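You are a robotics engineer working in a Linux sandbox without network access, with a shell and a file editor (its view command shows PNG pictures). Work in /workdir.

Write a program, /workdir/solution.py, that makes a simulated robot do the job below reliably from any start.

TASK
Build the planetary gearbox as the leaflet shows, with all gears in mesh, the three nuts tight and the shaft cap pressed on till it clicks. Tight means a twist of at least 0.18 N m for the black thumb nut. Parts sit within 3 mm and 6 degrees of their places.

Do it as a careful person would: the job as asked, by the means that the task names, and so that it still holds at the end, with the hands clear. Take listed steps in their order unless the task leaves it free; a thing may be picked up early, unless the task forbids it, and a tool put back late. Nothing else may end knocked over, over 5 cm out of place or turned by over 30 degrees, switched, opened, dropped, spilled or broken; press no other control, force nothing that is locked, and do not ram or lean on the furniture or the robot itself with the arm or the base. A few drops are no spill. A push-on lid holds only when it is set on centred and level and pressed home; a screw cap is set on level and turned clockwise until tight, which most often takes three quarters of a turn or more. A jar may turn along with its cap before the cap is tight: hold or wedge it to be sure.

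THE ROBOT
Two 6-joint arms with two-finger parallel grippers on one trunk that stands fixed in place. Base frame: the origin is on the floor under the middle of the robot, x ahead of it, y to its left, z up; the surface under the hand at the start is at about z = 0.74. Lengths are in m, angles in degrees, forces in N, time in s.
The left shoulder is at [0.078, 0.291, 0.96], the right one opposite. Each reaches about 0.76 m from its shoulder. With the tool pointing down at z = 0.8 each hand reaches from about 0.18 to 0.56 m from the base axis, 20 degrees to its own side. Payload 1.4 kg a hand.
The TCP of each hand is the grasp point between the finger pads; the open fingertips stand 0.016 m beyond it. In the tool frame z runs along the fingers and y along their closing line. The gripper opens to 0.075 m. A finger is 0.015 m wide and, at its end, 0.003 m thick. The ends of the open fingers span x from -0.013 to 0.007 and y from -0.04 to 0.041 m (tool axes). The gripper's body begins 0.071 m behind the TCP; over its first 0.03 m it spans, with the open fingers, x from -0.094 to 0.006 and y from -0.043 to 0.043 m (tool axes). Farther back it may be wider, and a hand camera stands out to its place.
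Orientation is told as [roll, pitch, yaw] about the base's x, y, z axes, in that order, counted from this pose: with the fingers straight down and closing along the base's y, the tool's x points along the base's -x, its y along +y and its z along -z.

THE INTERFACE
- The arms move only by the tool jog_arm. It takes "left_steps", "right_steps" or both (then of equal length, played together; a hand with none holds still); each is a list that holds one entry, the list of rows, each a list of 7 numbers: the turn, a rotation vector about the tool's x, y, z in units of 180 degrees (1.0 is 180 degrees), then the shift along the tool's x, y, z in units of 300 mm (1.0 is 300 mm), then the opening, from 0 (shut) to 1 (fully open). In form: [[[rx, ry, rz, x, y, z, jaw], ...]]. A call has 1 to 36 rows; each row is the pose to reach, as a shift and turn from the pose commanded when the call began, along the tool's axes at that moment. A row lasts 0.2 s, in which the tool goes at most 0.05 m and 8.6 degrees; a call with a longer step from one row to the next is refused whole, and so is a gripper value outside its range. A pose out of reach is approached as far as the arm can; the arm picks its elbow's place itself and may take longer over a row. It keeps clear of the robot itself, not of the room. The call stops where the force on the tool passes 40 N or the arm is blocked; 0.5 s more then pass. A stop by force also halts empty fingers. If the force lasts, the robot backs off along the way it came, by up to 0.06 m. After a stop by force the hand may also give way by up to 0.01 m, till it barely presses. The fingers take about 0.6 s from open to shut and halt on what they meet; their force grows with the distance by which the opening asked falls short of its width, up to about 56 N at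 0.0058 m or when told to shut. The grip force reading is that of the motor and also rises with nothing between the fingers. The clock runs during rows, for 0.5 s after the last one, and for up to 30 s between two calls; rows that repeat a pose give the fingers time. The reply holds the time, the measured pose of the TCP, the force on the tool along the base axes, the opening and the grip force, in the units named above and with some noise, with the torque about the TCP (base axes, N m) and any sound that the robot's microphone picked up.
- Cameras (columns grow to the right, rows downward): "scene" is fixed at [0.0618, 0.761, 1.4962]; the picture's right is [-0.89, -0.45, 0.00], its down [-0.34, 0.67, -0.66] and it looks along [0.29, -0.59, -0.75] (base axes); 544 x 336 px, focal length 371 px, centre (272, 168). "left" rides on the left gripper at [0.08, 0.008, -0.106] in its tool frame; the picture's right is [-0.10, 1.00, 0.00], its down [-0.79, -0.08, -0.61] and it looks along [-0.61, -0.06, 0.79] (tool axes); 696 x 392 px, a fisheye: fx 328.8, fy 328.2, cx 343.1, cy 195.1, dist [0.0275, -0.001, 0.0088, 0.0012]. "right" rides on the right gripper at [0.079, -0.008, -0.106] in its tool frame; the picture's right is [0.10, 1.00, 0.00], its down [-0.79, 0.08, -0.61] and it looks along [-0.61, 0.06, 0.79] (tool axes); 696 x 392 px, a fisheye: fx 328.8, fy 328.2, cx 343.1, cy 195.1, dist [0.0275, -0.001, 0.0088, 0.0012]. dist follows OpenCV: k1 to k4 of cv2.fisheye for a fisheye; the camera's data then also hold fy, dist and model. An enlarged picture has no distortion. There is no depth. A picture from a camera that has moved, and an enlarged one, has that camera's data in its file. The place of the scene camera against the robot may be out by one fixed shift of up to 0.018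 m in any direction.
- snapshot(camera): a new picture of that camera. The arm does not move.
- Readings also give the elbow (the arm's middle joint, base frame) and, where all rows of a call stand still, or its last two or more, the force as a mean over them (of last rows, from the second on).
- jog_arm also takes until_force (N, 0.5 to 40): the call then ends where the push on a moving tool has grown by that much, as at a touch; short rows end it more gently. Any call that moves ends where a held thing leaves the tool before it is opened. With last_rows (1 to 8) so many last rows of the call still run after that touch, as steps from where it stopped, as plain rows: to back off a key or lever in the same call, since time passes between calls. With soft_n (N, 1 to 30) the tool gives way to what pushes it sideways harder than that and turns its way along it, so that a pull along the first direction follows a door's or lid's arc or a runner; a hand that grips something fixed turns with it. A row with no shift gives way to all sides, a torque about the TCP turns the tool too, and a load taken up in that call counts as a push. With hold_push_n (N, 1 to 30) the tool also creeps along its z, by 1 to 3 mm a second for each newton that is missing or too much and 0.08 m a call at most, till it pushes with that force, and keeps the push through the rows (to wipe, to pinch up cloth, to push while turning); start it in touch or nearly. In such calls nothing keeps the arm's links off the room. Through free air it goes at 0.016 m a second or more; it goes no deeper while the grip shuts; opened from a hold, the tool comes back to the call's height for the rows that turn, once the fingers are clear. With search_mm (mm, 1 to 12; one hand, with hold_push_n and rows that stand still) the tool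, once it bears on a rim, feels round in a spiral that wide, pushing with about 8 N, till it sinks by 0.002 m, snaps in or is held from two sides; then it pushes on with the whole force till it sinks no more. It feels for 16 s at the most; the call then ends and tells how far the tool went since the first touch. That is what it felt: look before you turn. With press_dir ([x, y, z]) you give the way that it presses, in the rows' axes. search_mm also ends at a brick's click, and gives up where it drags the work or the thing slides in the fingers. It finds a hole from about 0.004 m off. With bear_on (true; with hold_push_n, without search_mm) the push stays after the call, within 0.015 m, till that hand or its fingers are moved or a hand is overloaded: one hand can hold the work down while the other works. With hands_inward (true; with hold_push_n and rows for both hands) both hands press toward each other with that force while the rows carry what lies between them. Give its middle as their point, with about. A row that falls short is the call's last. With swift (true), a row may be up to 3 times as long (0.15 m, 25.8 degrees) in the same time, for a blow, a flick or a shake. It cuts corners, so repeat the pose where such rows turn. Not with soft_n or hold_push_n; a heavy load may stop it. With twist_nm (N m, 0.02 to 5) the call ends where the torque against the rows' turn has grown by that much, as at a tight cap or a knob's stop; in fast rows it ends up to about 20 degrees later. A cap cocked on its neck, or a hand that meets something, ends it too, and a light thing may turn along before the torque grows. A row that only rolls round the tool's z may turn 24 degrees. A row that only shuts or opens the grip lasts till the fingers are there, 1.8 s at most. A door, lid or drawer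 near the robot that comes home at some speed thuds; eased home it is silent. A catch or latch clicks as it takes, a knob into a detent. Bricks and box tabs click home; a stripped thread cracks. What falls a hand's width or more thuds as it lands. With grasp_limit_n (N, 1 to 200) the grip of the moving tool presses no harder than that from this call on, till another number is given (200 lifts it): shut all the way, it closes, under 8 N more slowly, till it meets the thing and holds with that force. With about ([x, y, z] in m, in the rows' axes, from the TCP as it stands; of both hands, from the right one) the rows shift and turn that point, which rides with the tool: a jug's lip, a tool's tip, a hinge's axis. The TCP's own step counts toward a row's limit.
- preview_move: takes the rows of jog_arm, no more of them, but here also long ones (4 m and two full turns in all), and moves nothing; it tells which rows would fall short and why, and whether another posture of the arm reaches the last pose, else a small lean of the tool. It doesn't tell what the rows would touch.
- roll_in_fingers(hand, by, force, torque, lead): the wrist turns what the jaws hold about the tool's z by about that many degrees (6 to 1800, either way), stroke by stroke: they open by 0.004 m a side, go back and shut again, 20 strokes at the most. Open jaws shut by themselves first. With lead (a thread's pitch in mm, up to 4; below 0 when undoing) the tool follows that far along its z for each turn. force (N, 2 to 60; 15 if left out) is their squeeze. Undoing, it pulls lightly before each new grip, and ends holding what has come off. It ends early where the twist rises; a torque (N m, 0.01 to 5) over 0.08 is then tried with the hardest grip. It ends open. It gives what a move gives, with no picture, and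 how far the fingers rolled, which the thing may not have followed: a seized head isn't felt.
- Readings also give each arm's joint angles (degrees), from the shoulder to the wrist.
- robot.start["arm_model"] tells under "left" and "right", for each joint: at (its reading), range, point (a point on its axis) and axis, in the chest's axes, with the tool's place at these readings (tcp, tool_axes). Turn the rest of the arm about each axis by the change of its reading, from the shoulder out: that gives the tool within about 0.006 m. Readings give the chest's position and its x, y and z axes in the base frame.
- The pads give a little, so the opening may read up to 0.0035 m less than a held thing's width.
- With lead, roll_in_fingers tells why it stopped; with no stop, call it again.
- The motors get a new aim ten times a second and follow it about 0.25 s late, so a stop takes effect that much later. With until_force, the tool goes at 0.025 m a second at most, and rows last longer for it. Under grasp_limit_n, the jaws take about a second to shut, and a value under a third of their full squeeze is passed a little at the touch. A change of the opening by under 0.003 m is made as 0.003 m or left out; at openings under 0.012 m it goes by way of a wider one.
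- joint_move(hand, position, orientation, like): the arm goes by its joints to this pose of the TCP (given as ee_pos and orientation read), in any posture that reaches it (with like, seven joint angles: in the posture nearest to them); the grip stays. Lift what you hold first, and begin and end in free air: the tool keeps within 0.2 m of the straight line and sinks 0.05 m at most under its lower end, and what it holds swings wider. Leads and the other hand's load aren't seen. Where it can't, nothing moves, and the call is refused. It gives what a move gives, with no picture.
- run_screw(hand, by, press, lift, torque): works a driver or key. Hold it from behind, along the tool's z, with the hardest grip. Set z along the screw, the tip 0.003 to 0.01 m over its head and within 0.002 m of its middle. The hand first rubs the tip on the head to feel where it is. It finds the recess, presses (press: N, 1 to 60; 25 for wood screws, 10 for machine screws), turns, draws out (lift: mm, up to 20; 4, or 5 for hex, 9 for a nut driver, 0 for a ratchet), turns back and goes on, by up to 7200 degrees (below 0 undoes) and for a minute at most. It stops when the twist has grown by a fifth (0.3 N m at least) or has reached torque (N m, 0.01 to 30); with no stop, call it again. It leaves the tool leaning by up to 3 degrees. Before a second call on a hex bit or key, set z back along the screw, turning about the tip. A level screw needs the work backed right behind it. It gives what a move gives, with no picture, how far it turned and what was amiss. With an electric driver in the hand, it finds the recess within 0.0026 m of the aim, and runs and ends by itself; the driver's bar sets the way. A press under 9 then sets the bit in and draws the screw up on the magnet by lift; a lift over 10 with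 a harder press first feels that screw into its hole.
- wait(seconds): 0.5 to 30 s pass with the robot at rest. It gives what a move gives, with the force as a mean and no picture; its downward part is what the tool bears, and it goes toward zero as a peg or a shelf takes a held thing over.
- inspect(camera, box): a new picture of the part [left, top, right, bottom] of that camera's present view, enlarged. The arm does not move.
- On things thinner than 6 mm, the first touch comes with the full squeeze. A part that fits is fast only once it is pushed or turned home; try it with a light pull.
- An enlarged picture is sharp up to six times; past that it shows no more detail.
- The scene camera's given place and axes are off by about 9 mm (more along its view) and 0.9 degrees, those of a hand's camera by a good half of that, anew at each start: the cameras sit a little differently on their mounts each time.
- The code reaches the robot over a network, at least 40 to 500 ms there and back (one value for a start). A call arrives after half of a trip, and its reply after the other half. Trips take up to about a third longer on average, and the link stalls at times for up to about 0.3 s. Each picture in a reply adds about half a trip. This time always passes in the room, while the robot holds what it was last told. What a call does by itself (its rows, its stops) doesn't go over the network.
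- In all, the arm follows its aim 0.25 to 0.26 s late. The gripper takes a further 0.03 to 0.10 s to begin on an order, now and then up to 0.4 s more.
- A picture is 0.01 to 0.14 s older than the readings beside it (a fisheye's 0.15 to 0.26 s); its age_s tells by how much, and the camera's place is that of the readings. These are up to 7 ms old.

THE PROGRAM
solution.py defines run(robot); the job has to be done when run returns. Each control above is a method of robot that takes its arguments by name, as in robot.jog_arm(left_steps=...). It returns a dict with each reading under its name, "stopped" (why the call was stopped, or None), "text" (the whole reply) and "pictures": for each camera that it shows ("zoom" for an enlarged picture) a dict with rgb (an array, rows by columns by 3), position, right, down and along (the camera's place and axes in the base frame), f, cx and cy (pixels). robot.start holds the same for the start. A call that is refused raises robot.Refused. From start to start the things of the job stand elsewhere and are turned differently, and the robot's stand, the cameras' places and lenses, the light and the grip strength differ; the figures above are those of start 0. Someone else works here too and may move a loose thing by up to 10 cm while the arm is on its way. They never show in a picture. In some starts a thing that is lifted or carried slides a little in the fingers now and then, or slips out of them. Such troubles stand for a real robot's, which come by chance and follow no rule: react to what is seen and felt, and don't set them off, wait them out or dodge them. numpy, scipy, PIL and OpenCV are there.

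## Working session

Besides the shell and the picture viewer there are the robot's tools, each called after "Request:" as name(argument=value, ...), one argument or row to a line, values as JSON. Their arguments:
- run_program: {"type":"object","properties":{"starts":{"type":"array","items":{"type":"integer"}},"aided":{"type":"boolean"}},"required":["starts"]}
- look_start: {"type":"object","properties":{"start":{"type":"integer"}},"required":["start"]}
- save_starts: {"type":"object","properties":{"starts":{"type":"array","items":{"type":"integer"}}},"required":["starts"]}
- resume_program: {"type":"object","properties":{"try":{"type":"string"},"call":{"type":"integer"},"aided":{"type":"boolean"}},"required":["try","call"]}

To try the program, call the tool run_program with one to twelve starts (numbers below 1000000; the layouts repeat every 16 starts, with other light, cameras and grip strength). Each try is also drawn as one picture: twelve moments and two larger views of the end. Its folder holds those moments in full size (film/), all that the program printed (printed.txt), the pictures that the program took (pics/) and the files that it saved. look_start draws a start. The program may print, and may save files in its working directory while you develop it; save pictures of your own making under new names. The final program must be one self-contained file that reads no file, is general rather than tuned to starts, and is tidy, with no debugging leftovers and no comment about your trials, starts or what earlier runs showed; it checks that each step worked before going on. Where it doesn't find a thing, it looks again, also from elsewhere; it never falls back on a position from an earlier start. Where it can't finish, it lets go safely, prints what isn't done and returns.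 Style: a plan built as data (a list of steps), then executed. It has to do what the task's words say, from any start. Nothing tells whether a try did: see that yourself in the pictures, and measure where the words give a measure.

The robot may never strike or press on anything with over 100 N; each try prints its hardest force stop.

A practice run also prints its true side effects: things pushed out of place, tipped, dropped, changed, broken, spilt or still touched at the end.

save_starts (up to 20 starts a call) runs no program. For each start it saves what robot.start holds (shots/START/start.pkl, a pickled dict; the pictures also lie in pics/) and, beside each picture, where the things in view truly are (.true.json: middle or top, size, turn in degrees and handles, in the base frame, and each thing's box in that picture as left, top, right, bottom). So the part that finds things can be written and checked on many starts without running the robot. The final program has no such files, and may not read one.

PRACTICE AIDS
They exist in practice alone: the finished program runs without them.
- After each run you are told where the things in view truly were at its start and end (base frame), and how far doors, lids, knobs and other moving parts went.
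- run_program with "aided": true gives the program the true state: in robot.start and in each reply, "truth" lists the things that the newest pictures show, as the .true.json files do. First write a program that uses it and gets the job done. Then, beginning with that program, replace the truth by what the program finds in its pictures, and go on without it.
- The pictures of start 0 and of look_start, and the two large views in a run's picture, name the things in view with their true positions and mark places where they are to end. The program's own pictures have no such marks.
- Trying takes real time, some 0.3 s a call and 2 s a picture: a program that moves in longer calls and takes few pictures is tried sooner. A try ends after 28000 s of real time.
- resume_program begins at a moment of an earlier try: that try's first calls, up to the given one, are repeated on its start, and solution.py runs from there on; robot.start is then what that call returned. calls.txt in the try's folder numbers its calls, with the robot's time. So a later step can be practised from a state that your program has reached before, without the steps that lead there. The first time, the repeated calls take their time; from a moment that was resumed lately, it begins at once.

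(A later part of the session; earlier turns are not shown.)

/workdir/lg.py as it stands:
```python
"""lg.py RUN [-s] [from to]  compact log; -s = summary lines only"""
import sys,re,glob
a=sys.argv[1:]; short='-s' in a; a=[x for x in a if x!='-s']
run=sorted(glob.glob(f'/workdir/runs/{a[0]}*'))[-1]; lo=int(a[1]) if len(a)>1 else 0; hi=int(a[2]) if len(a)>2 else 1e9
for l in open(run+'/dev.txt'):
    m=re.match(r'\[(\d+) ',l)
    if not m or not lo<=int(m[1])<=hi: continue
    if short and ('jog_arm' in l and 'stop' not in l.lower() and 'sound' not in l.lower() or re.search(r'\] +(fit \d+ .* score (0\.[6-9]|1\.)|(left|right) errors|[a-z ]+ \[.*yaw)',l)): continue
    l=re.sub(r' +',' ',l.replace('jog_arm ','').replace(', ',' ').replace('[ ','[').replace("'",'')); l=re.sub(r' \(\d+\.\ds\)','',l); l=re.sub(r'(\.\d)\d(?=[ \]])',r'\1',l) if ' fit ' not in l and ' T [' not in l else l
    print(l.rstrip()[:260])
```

```bash
cd /workdir && wc -l src/*.py && python lg.py 022 -s | tail -80
```

```text
   81 src/a_geom.py
  147 src/b_shape.py
   61 src/c_parts.py
  189 src/d_fit.py
   86 src/e_hand.py
  248 src/f_arm.py
   64 src/g_spots.py
  198 src/h_scene.py
   94 src/i_ways.py
  188 src/j_work.py
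   64 src/k_fasten.py
   53 src/m_plan.py
 1473 total
[343 600s] lag [1.5 -1.1 0.7] [0.1 0.1 0.0]
[344 604s] lag [0.5 -0.2 0.7] [0.1 -0.0 -0.1]
[345 604s] miss [0.9 -0.3 17.7 0.0 -0.0 0.6]
[346 606s] lag [1.6 -2.4 3.3] [0.0 -0.0 0.1]
[347 606s] miss [1.5 -2.0 3.4 -0.0 -0.1 0.4]
[348 609s] lag [1.9 -1.8 3.0] [0.1 -0.0 0.0]
[349 609s] miss [1.2 -1.9 2.9 0.0 -0.0 0.1]
[350 611s] lag [0.4 1.0 -1. ] [0.1 -0.0 0.2]
[351 611s] miss [-0.6 -0.3 -0.7 -0. -0.0 0.1 ]
[352 614s] lag [0.0 1.2 0.5] [0.0 0.0 -0.0]
[352 614s] lower 0.0 [0.2 1.1 -0.4 0.0 0.0 -0. ]
[353 614s] entered [-0.4 0.4 -0.0 -0.1 -0.5 0.0]
[355 617s] lag [1.3 0.4 -2.5] [-0. 0. 0.1]
[356 617s] sits nut [-0.1 0.2 -0.0 -0.0 -0.0 0. ]
[356 617s] STROKE left 10 52.94735112239802 -112.05264887760198
[357 623s] lag [1.6 1.4 0.4] [0.0 -0.2 -0.2]
[359 625s] lag [1.6 0.7 0.9] [0.1 -0.0 -0.2 ]
[361 632s] lag [1.3 -1.4 1.1] [-0.6 0.0 0.2]
[361 632s] stroke 0 turns 0.4 by 164.7 0 None 93.8716210885888
[363 636s] lag [0.4 0.2 -0.2] [-0.0 -0.1 -0.2]
[365 642s] lag [1.3 -0.4 0.3] [-0.6 -0.0 0.1]
[365 642s] stroke 1 turns 0.9 by 164.9 0 None 93.41424410394119
[367 646s] lag [1.6 1.3 -0.4] [-0.1 0.0 -0.1]
[369 653s] lag [0.8 -1.7 0.4] [-0.7 0.0 0.4]
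[369 653s] stroke 2 turns 1.3 by 164.6 0 None 92.95631812612629
[371 657s] lag [1.4 0.7 0.5] [-0.2 0.1 -0.4]
[374 665s] lag [1.1 0.0 0.3] [-0.4 -0.0 0.0]
[374 665s] stroke 3 turns 1.8 by 164.9 0 None 92.46153653833021
[376 669s] lag [1.8 0.7 -1.3 ] [-0.1 -0.0 -0.2]
[378 676s] lag [1.6 0.5 0.0] [-0.2 -0.4 0.1]
[378 676s] stroke 4 turns 2.2 by 164.8 0 None 92.0035772655637
[380 680s] lag [2.0 0.9 -0.5] [-0.1 0.0 -0.2]
[382 686s] lag [1.9 -0.2 0.5] [-0.1 -0.2 0.4]
[382 686s] stroke 5 turns 2.7 by 164.6 0 None 91.54569094356557
[384 690s] lag [1.5 0.2 -0.4] [-0.2 -0.0 -0.3]
[387 698s] lag [1.7 -0.0 0.7] [-0.2 -0.0 0.3]
[387 698s] stroke 6 turns 3.2 by 164.5 0 None 91.06928772408216
[389 702s] lag [1.0 0.1 -0.6] [0.1 -0.0 -0.3]
[391 708s] lag [1.9 0.1 0.1] [-0.2 -0.3 0.2]
[391 708s] stroke 7 turns 3.6 by 164.7 0 None 90.61221052492137
[393 712s] lag [1.1 0.7 0.5] [-0.0 0.0 -0.4 ]
[395 718s] lag [2.0 0.2 1.2] [-0.0 -0.1 0.1]
[395 718s] stroke 8 turns 4.1 by 164.9 0 None 90.1546617301472
[397 723s] lag [0.4 -0.3 -0.4] [0.0 0.0 -0.1]
[400 730s] lag [1.1 0.5 0.4] [0.1 -0.0 0.2]
[400 730s] stroke 9 turns 4.5 by 164.7 0 None 89.6100431202974
[402 734s] lag [1.6 0.3 -1.3] [-0.2 -0.1 -0.2]
[404 741s] lag [1.6 0.8 -0.3 ] [-0.4 -0.5 0.2]
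[404 741s] stroke 10 turns 5.0 by 164.7 0 None 89.1524683653442
[406 745s] lag [1.5 0.9 -0.0] [-0.0 -0.0 -0.0]
[408 752s] lag [1.8 -0.2 0.4] [-0.2 -0.2 0.5 ]
[408 752s] stroke 11 turns 5.4 by 164.5 0 None 88.69490100539838
[410 756s] lag [1.6 0.1 0.4 ] [0.0 0.0 -0.4]
[413 764s] lag [0.7 -0.0 1.1] [-0.1 0.0 0.5]
[413 764s] stroke 12 turns 5.9 by 164.4 0 None 88.29843736297317
[415 768s] lag [1.7 0.3 0.4] [-0.2 -0.0 -0.2]
[417 773s] left 24 {twist_nm: 0.3} [444.3 156.5 850.9] [-0.8 -13.0 5.9] F [1.5 1.0 0.6] T [-0.3 -0.01 -0.08] gap 24.2 56.3 stopped in row 10 (left hand): the torque grew by the amount asked; the commanded pose is now the measured one
[417 773s] lag [0.3 -1.2 1.3] [-5.3 0.7 109.1]
[417 773s] stroke 13 turns 6.1 by 55.9 0 stopped in row 10 (left hand): the torque grew by the amount asked; the commanded pose is now the measured one 87.84180982364653
[419 776s] lag [-1.1 -0.5 1.2] [-0.2 0.1 0.5]
[422 782s] lag [0.6 -1.5 1.7 ] [-0.9 -0.3 3.2]
[422 782s] stroke 14 turns 6.1 by 19.2 1 None 87.80654818342454
[424 784s] lag [0.1 -0.8 -0.0] [-0.2 -0.0 0.8]
[427 790s] left 24 {twist_nm: 0.3} [444.6 155.2 850.3] [-2.5 -11.0 59.8] F [-4.1 2.7 -0.4] T [-0.2 -0.41 -0.13] gap 24.5 56.2 stopped in row 3 (left hand): the torque grew by the amount asked; the commanded pose is now the measured one
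[427 790s] lag [-2.1 -2.0 0.6 ] [-7.7 1.4 165.8]
[427 790s] stroke 15 turns 6.1 by -1.0 0 stopped in row 3 (left hand): the torque grew by the amount asked; the commanded pose is now the measured one 87.8267918405447
[429 792s] lag [0.3 0.0 0.4] [0.1 -0.0 0.8]
[432 797s] lag [0.2 -2.6 1.6] [-0.6 0.0 3.0]
[432 797s] stroke 16 turns 6.2 by 19.4 1 None 87.81458256155655
[434 799s] lag [1.2 -1.8 0.2] [0.0 -0.2 0.4]
[436 802s] left 24 {twist_nm: 0.3} [444.4 152.4 850.2] [-2.6 -11.3 57.5] F [0.2 0.3 0.5] T [-0.04 -0.06 -0.18] gap 24.7 56.7 stopped in row 3 (left hand): the torque grew by the amount asked; the commanded pose is now the measured one
[436 802s] lag [-1.3 -4.0 0.7] [-7.8 1.2 163.0]
[436 802s] stroke 17 turns 6.2 by 1.8 0 stopped in row 3 (left hand): the torque grew by the amount asked; the commanded pose is now the measured one 87.76057463663344
[438 804s] lag [-0.3 0.1 -0.9] [-0.2 0.0 1.1]
[441 814s] lag [-9.0 -1.6 -0.3 ] [-0.9 2.0 2.0]
[441 814s] stroke 18 turns 6.2 by 20.3 1 None 87.8698400175283
[443 817s] lag [-0.1 -0.1 0.2] [-0.0 0.0 1.0]
[444 818s] TROUBLE the grip on the nut missed
[444 818s] sizes {base: -0.0 spacer: 0.0 red carrier: 0.0 yellow carrier: 0.0 ring: 0.0 planet: 0.0 sun: 0.0 bridge: 0.0 nut: -0.0 crank: 0.0 cap: 0.0}
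[444 818s] missing []
```

```bash
cd /workdir && cat src/j_work.py src/k_fasten.py src/m_plan.py
```

```text
# ------------------------------------------------------------------ taking parts and putting them in their seats

PUSHED = [8, 8, 0.5, 0.1, 0.1, 10]
IN_HAND = [0.5, 0.5, 0.4, 0.7, 0.7, 1.5]
SLID = [3, 3, 3, 5, 5, 5]
SEATED = [0.3, 0.3, 0.25, 0.3, 0.3, 0.3]
UNSEATED = [0.5, 0.5, 6, 3, 3, 10]
TURNING = ("red carrier", "yellow carrier", "planet", "sun", "crank", "nut")
HOPS = [(0, 0), (-2, 0), (2, 0), (0, 0), (0, 2), (0, -2), (-4, 0), (4, 0)]  # ahead and aside, where a hole is missed
SLOW = 12.0


class Workshop(Scene):
    """The moves that the building is made of."""

    def __init__(self, robot, kinds):
        super().__init__(robot, kinds)
        self.seated = []

    def loose(self, kind):
        return [body for body in self.bodies if body.kind == kind and body not in self.seated]

    def rise(self, arm, level=SAFE):
        tool = arm.at()
        arm.move(shifted(tool, UP * max(level - tool[2, 3], 0)), stride=SLOW, rest=2)

    def take(self, arm, body, grip):
        """Looks at a part from just above, goes down and grips it."""
        self.use(arm).opening = grip.width + OPEN_TO_TAKE
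        planned, clear = body.at(), UP * (body.shape.height - grip.tips + 12)
        self.travel(arm, shifted(planned @ grip.hold, clear + 12 * UP), rest=2)
        if not self.track(arm, self.view_of(arm, body, 25), body, PUSHED):
            self.lose(body)
            raise Trouble(f"the {body.kind} is no longer where it was")
        tool = body.at() @ grip.hold
        if norm(difference(tool, planned @ grip.hold)) > 14:
            raise Trouble(f"the {body.kind} has been moved")
        arm.move(shifted(tool, clear), tool, stride=8, rest=2)
        arm.set_opening(0)
        if not grip.width - 4.5 < arm.gap < grip.width + 2.5:
            arm.set_opening(grip.width + OPEN_TO_TAKE)
            self.rise(arm)
            self.belief.loosen(body.slot, PUSHED)
            raise Trouble(f"the grip on the {body.kind} missed")
        body.gripped(arm, apply(grip.hold, NIP), IN_HAND)
        arm.load = body

    def let_go(self, arm, grip, host, at, sigmas):
        body, arm.load = arm.load, None
        arm.set_opening(grip.width + OPEN_TO_LEAVE)
        body.attach(host, at, sigmas)
        self.rise(arm)

    def free_spot(self, wish):
        """The place nearest to a wish where the base has bare table all round it, or None."""
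        self.travel(self.use(self.left), self.vantage(self.left, wish, 350), rest=2)
        overview = Overview(self.left)
        hues = cv2.medianBlur(overview.rgb, 9) + 1.0
        hues /= hues.sum(2, keepdims=True)
        from_base = norm(GROUND[..., :2] - self.base.at()[:2, 3])
        around = overview.valid & (np.abs(from_base - 92) < 6)
        if not around.any():
            return None
        bare = (overview.valid & (norm(hues - np.median(hues[around], axis=0)) < 0.04)) | (from_base < 88)
        room = CELL * cv2.distanceTransform(bare.astype(np.uint8), cv2.DIST_L2, 5)
        best = np.unravel_index((norm(GROUND - wish) + 6 * np.maximum(92 - room, 0)).argmin(), room.shape)
        return GROUND[best] if room[best] > 80 else None

    def draw_base_near(self):
        """Sets the base down where both arms reach all over it, unless it stands there."""
        at = self.base.at()
        nearest = min(body.at()[0, 3] for body in self.bodies)
        wish = np.array([max(nearest + 35, 330), at[1, 3], TABLE])
        spot = self.free_spot(wish) if at[0, 3] > wish[0] + 25 else None
        if spot is None or spot[0] > at[0, 3] - 15:
            return
        seat = Seat(None, np.r_[spot[:2], at[2, 3]], [yaw_of(at)], at[2, 3])
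        way = best_way(self.arms, self.bodies, [self.base], [seat])
        if way is None:
            raise Trouble("the base is out of reach")
        _, _, arm, grip, _ = way
        self.take(arm, self.base, grip)
        end = seat.at(seat.yaws[0]) @ grip.hold
        arm.move(shifted(arm.at(), 14 * UP), stride=5)
        arm.move(shifted(end, 12 * UP), stride=SLOW)
        arm.move(end, stride=3, rest=2)
        at = self.base.at()
        self.let_go(arm, grip, None, upright(np.r_[at[:2, 3], seat.place[2]], yaw_of(at)), [4, 4, 1, 0.15, 0.15, 3])
        if not self.visit(arm, self.base):
            self.lose(self.base)
            raise Trouble("the base didn't get where it was to go")

    def landmarks(self, seat):
        """The parts of the gearbox that tell best where a seat is."""
        return [self.base, *([seat.host] if seat.host is not self.base else [])]

    def watch(self, arm, seat, body):
        """Takes one picture of the gearbox and a part. Returns whether the part was seen."""
        for part in self.seated:
            self.belief.loosen(part.slot, [0.05, 0.05, 0, 0, 0, 1.0 if part.kind in TURNING else 0.05])
        self.belief.loosen(self.base.slot, [0.3, 0.3, 0, 0, 0, 0.2])
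        middle = 0.65 * apply(body.at(), UP * body.shape.height / 3) + 0.35 * apply(self.base.at(), 40 * UP)
        view = arm.look(middle, 80)
        seen = [self.track(arm, view, part, PUSHED if part is self.base else [0, 0, 0, 0, 0, 15 if part.kind in TURNING else 0])
                for part in self.landmarks(seat)]
        if not any(seen):
            raise Trouble("the gearbox isn't where it was")
        return self.track(arm, view, body, SLID if body is arm.load else UNSEATED)

    def line_up(self, arm, seat, yaw, above):
        """Brings the held part to a height over its seat, looking and correcting until it is there."""
        body = arm.load
        for attempt in range(5):
            if not self.watch(arm, seat, body):
                raise Trouble(f"the {body.kind} isn't seen in the hand")
            miss = difference(body.at(), seat.at(yaw, above))
            dlog("miss", miss)
            if norm(miss[:2]) < 0.9 and abs(miss[2]) < 2.5 and norm(miss[3:]) < 2:
                return
            if attempt > 1:
                arm.settle()
            goal = seat.at(yaw, above) @ inverse(body.local())
            arm.move(shifted(goal, UP * max(miss[2], 0)), goal, stride=SLOW, rest=3)

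    def insert(self, arm, grip, seat):
        """Carries the held part over its seat and slides it on as far as the hand can follow. Returns its yaw."""
        body = arm.load
        room = Room([other for other in self.bodies if other is not body])
        cost, yaw, above = room.landing(arm, inverse(body.local()), grip.width, seat)
        if cost == np.inf:
            raise Trouble(f"the {body.kind} can't be brought to its seat as it is held")

        def tool(height, turn=0.0):
            return seat.at(yaw + turn, height) @ inverse(body.local())

        def lower(height, *stations, **options):
            """Whether the part gets down to a height."""
            arm.move(*stations, rest=2, until_force=28, **options)
            dlog("lower", height, difference(body.at(), seat.at(yaw, height)))
            return difference(body.at(), seat.at(yaw, height))[2] < 3

        over_all = self.base.at()[2, 3] + SHAFT_TOP + 12 - seat.at(yaw)[2, 3]
        self.rise(arm, tool(over_all)[2, 3])
        self.travel(arm, tool(over_all), rest=2)
        entered = max(above, seat.depth() - 8)
        for ahead, aside in HOPS:
            self.line_up(arm, seat, yaw, seat.depth() + 5)
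            hop = spin(UP * angles_of(arm.at())[0]) @ (ahead, aside, 0)
            if lower(entered, shifted(tool(seat.depth() + 3), hop), shifted(tool(entered - 1), hop), stride=2.5):
                break
            arm.move(shifted(arm.aim(), UP * (seat.depth() + 7 - entered)), stride=5, rest=2)
        else:
            raise Trouble(f"the {body.kind} doesn't slide on")
        self.belief.loosen(body.slot, [1, 1, 0.5, 0.5, 0.5, 0.5])
        self.watch(arm, seat, body)
        dlog("entered", difference(body.at(), seat.at(yaw, entered)))
        if entered > above + 1 and not lower(above, tool(above), stride=5) and body.kind in TURNING:
            lower(above, *(tool(above + 2, turn) for turn in (-6, 6, -12, 12, 0)), tool(above), swing=3)
        return yaw

    def sits(self, arm, seat, body):
        """Whether a part is seen to be down in its seat."""
        if not self.watch(arm, seat, body):
            return False
        miss = difference(body.at(), seat.at(yaw_of(body.local())))
        dlog("sits", body.kind, miss)
        return norm(miss[:2]) < 2.5 and -4 < miss[2] < 2.2 and norm(miss[3:5]) < 6

    def fit_part(self, kind, seats):
        """Takes a part of a kind and puts it into one of some seats, which is struck off."""
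        nearest = sorted(self.loose(kind), key=lambda body: norm(body.at()[:2, 3] - self.base.at()[:2, 3]))
        way = best_way(self.arms, self.bodies, nearest[:1], seats)
        if way is None:
            raise Trouble(f"there is no way to bring the {kind} to its seat")
        cost, body, arm, grip, seat = way
        dlog("WAY", kind, arm.side, "tilt", grip.tilt, "cost %.1f" % cost)
        self.take(arm, body, grip)
        yaw = self.insert(arm, grip, seat)
        self.let_go(arm, grip, seat.host, seat.at(yaw), np.add(SEATED, [0, 0, 0, 0, 0, 4 if kind in TURNING else 0]))
        if not self.sits(arm, seat, body):
            raise Trouble(f"the {kind} doesn't sit in its seat")
        self.seated.append(body)
        seats.remove(seat)
        if kind == "nut":
            self.tighten(body, seat)
        if kind not in TURNING:
            self.base.shape = self.base.shape.joined(body.shape, upright(seat.place))
            self.bodies.remove(body)
# ------------------------------------------------------------------ nuts and cap

THREAD, PITCH = 6.0, 1.0  # how far a nut runs down its post, and how far in a turn
SNUG, TIGHT = 0.3, 0.42  # N m
STROKE_STEP, LONGEST_STROKE = 7.5, 165.0
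OPEN_TO_SWING = 20.0


class Fitter(Workshop):
    """Adds the moves that make things fast."""

    def best_stroke(self, seat):
        """The arm, the grip and the falling yaws of the longest stroke round a nut."""
        room = Room([body for body in self.bodies if body.kind != "nut" or norm(body.at()[:2, 3] - seat.at(0)[:2, 3]) > 20])
        xy, _, width, tips = GRIPS["nut"][0]
        strokes = []
        for arm, tilt in itertools.product(self.arms, TILTS[:5]):
            grip = Grip(xy, 90, width, tips, tilt)
            yaws = arm.bearing(seat.at(0)[:3, 3]) - yaw_of(seat.at(0)) + np.arange(LONGEST_STROKE / 2, -90, -STROKE_STEP)
            free = [room.rate(arm, seat.at(yaw, -THREAD) @ grip.hold, width + OPEN_TO_SWING, 0.5)[0] < 2 for yaw in yaws]
            for is_free, run in itertools.groupby(zip(free, yaws), key=lambda pair: pair[0]):
                run = [yaw for _, yaw in run]
                if is_free and len(run) > 4:
                    strokes.append((len(run) - abs(tilt - 10) / 6 + (arm is self.working), arm, grip, run))
        if not strokes:
            raise Trouble("no hand has room to turn the nut")
        return max(strokes, key=lambda stroke: stroke[0])[1:]

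    def tighten(self, body, seat):
        """Turns a nut that rests on its thread down, stroke by stroke, until it twice withstands the twist."""
        arm, grip, yaws = self.best_stroke(seat)
        dlog("STROKE", arm.side, grip.tilt, yaws[0], yaws[-1])

        def tool(yaw, above=0.0):
            return seat.at(yaw, body.local()[2, 3] - seat.place[2] + above) @ grip.hold

        self.use(arm).opening = grip.width + OPEN_TO_SWING
        self.travel(arm, tool(yaws[0], 25), rest=2)
        self.watch(arm, seat, body)
        arm.move(tool(yaws[0]), stride=8, rest=2)
        stops, turns = 0, 0.0
        for stroke in itertools.count():
            arm.set_opening(0)
            if not grip.width - 4.5 < arm.gap < grip.width + 2.5:
                raise Trouble("the grip on the nut missed")
            ahead = yaws[:4] if stops else yaws
            reply = arm.move(*(tool(yaw, -1.5) for yaw in ahead), swing=3 if stops else 8, dwell=0, twist_nm=TIGHT if stops else SNUG)
            reached = yaws[0] + wrap(yaw_of(inverse(seat.at(yaws[0])) @ arm.at() @ inverse(grip.hold)) + 90) - 90
            turns += (yaws[0] - reached) / 360
            dlog("stroke", stroke, "turns %.2f" % turns, "by %.1f" % (yaws[0] - reached), stops, reply["stopped"], body.local()[2, 3])
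            body.anchor = shifted(body.anchor, -UP * PITCH * (yaws[0] - reached) / 360)
            stops = stops + 1 if reply["stopped"] else 0
            arm.set_opening(grip.width + OPEN_TO_SWING)
            arm.move(*(tool(yaw) for yaw in np.linspace(reached, yaws[0], int((yaws[0] - reached) / 17) + 2)),
                     swing=18, dwell=0, swift=True, rest=2)
            if stops or stroke % 3 == 2:
                self.belief.loosen(body.slot, [0, 0, 0.3, 0, 0, 9])
                self.watch(arm, seat, body)
            if stops >= 2 or turns > THREAD / PITCH + 3:
                break
        self.rise(arm)
        dlog("tight at", body.local()[:3, 3])
        if stops < 2 or body.local()[2, 3] > seat.place[2] - THREAD + 1.5:
            raise Trouble("the nut doesn't come tight")
# ------------------------------------------------------------------ the plan

ANY_YAW = range(0, 360, 15)


def on_posts(z):
    return lambda shop: [Seat(shop.base, np.r_[polar(POST_CIRCLE, a), z], ANY_YAW, POST_TOP) for a in THIRDS]


def on_shaft(z):
    return lambda shop: [Seat(shop.base, z * UP, ANY_YAW, SHAFT_TOP)]


def over_posts(z):
    return lambda shop: [Seat(shop.base, z * UP, THIRDS, POST_TOP)]


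def last_seated(shop, kind):
    return [body for body in shop.seated if body.kind == kind][-1]


def on_pins(kind, z):
    """Planets on a carrier's pins, turned so that their teeth meet the gaps of the ring."""
    def seats(shop):
        host = last_seated(shop, kind)
        phase = -3 * yaw_of(host.local())
        return [Seat(host, np.r_[polar(PIN_CIRCLE, a), z], phase + np.arange(0, 360, 30), z + 18) for a in THIRDS]
    return seats


def between_planets(kind, z):
    """A sun gear on the shaft, turned so that its teeth meet the gaps of a carrier's planets."""
    return lambda shop: [Seat(shop.base, z * UP, 4 * yaw_of(last_seated(shop, kind).local()) + np.arange(0, 360, 30), SHAFT_TOP)]


def on_hexagon(shop):
    return [Seat(last_seated(shop, "sun"), 36 * UP, range(30, 360, 60), 47)]


PLAN = [
    ("spacer", 3, on_posts(14)),
    ("red carrier", 1, on_shaft(14)),
    ("ring", 1, over_posts(24)),
    ("planet", 3, on_pins("red carrier", 10)),
    ("yellow carrier", 1, between_planets("red carrier", 24)),
    ("ring", 1, over_posts(52)),
    ("planet", 3, on_pins("yellow carrier", 28)),
    ("sun", 1, between_planets("yellow carrier", 52)),
    ("bridge", 1, over_posts(80)),
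    ("nut", 3, on_posts(94)),
    ("crank", 1, on_hexagon),
    ("cap", 1, on_shaft(101)),
]
```

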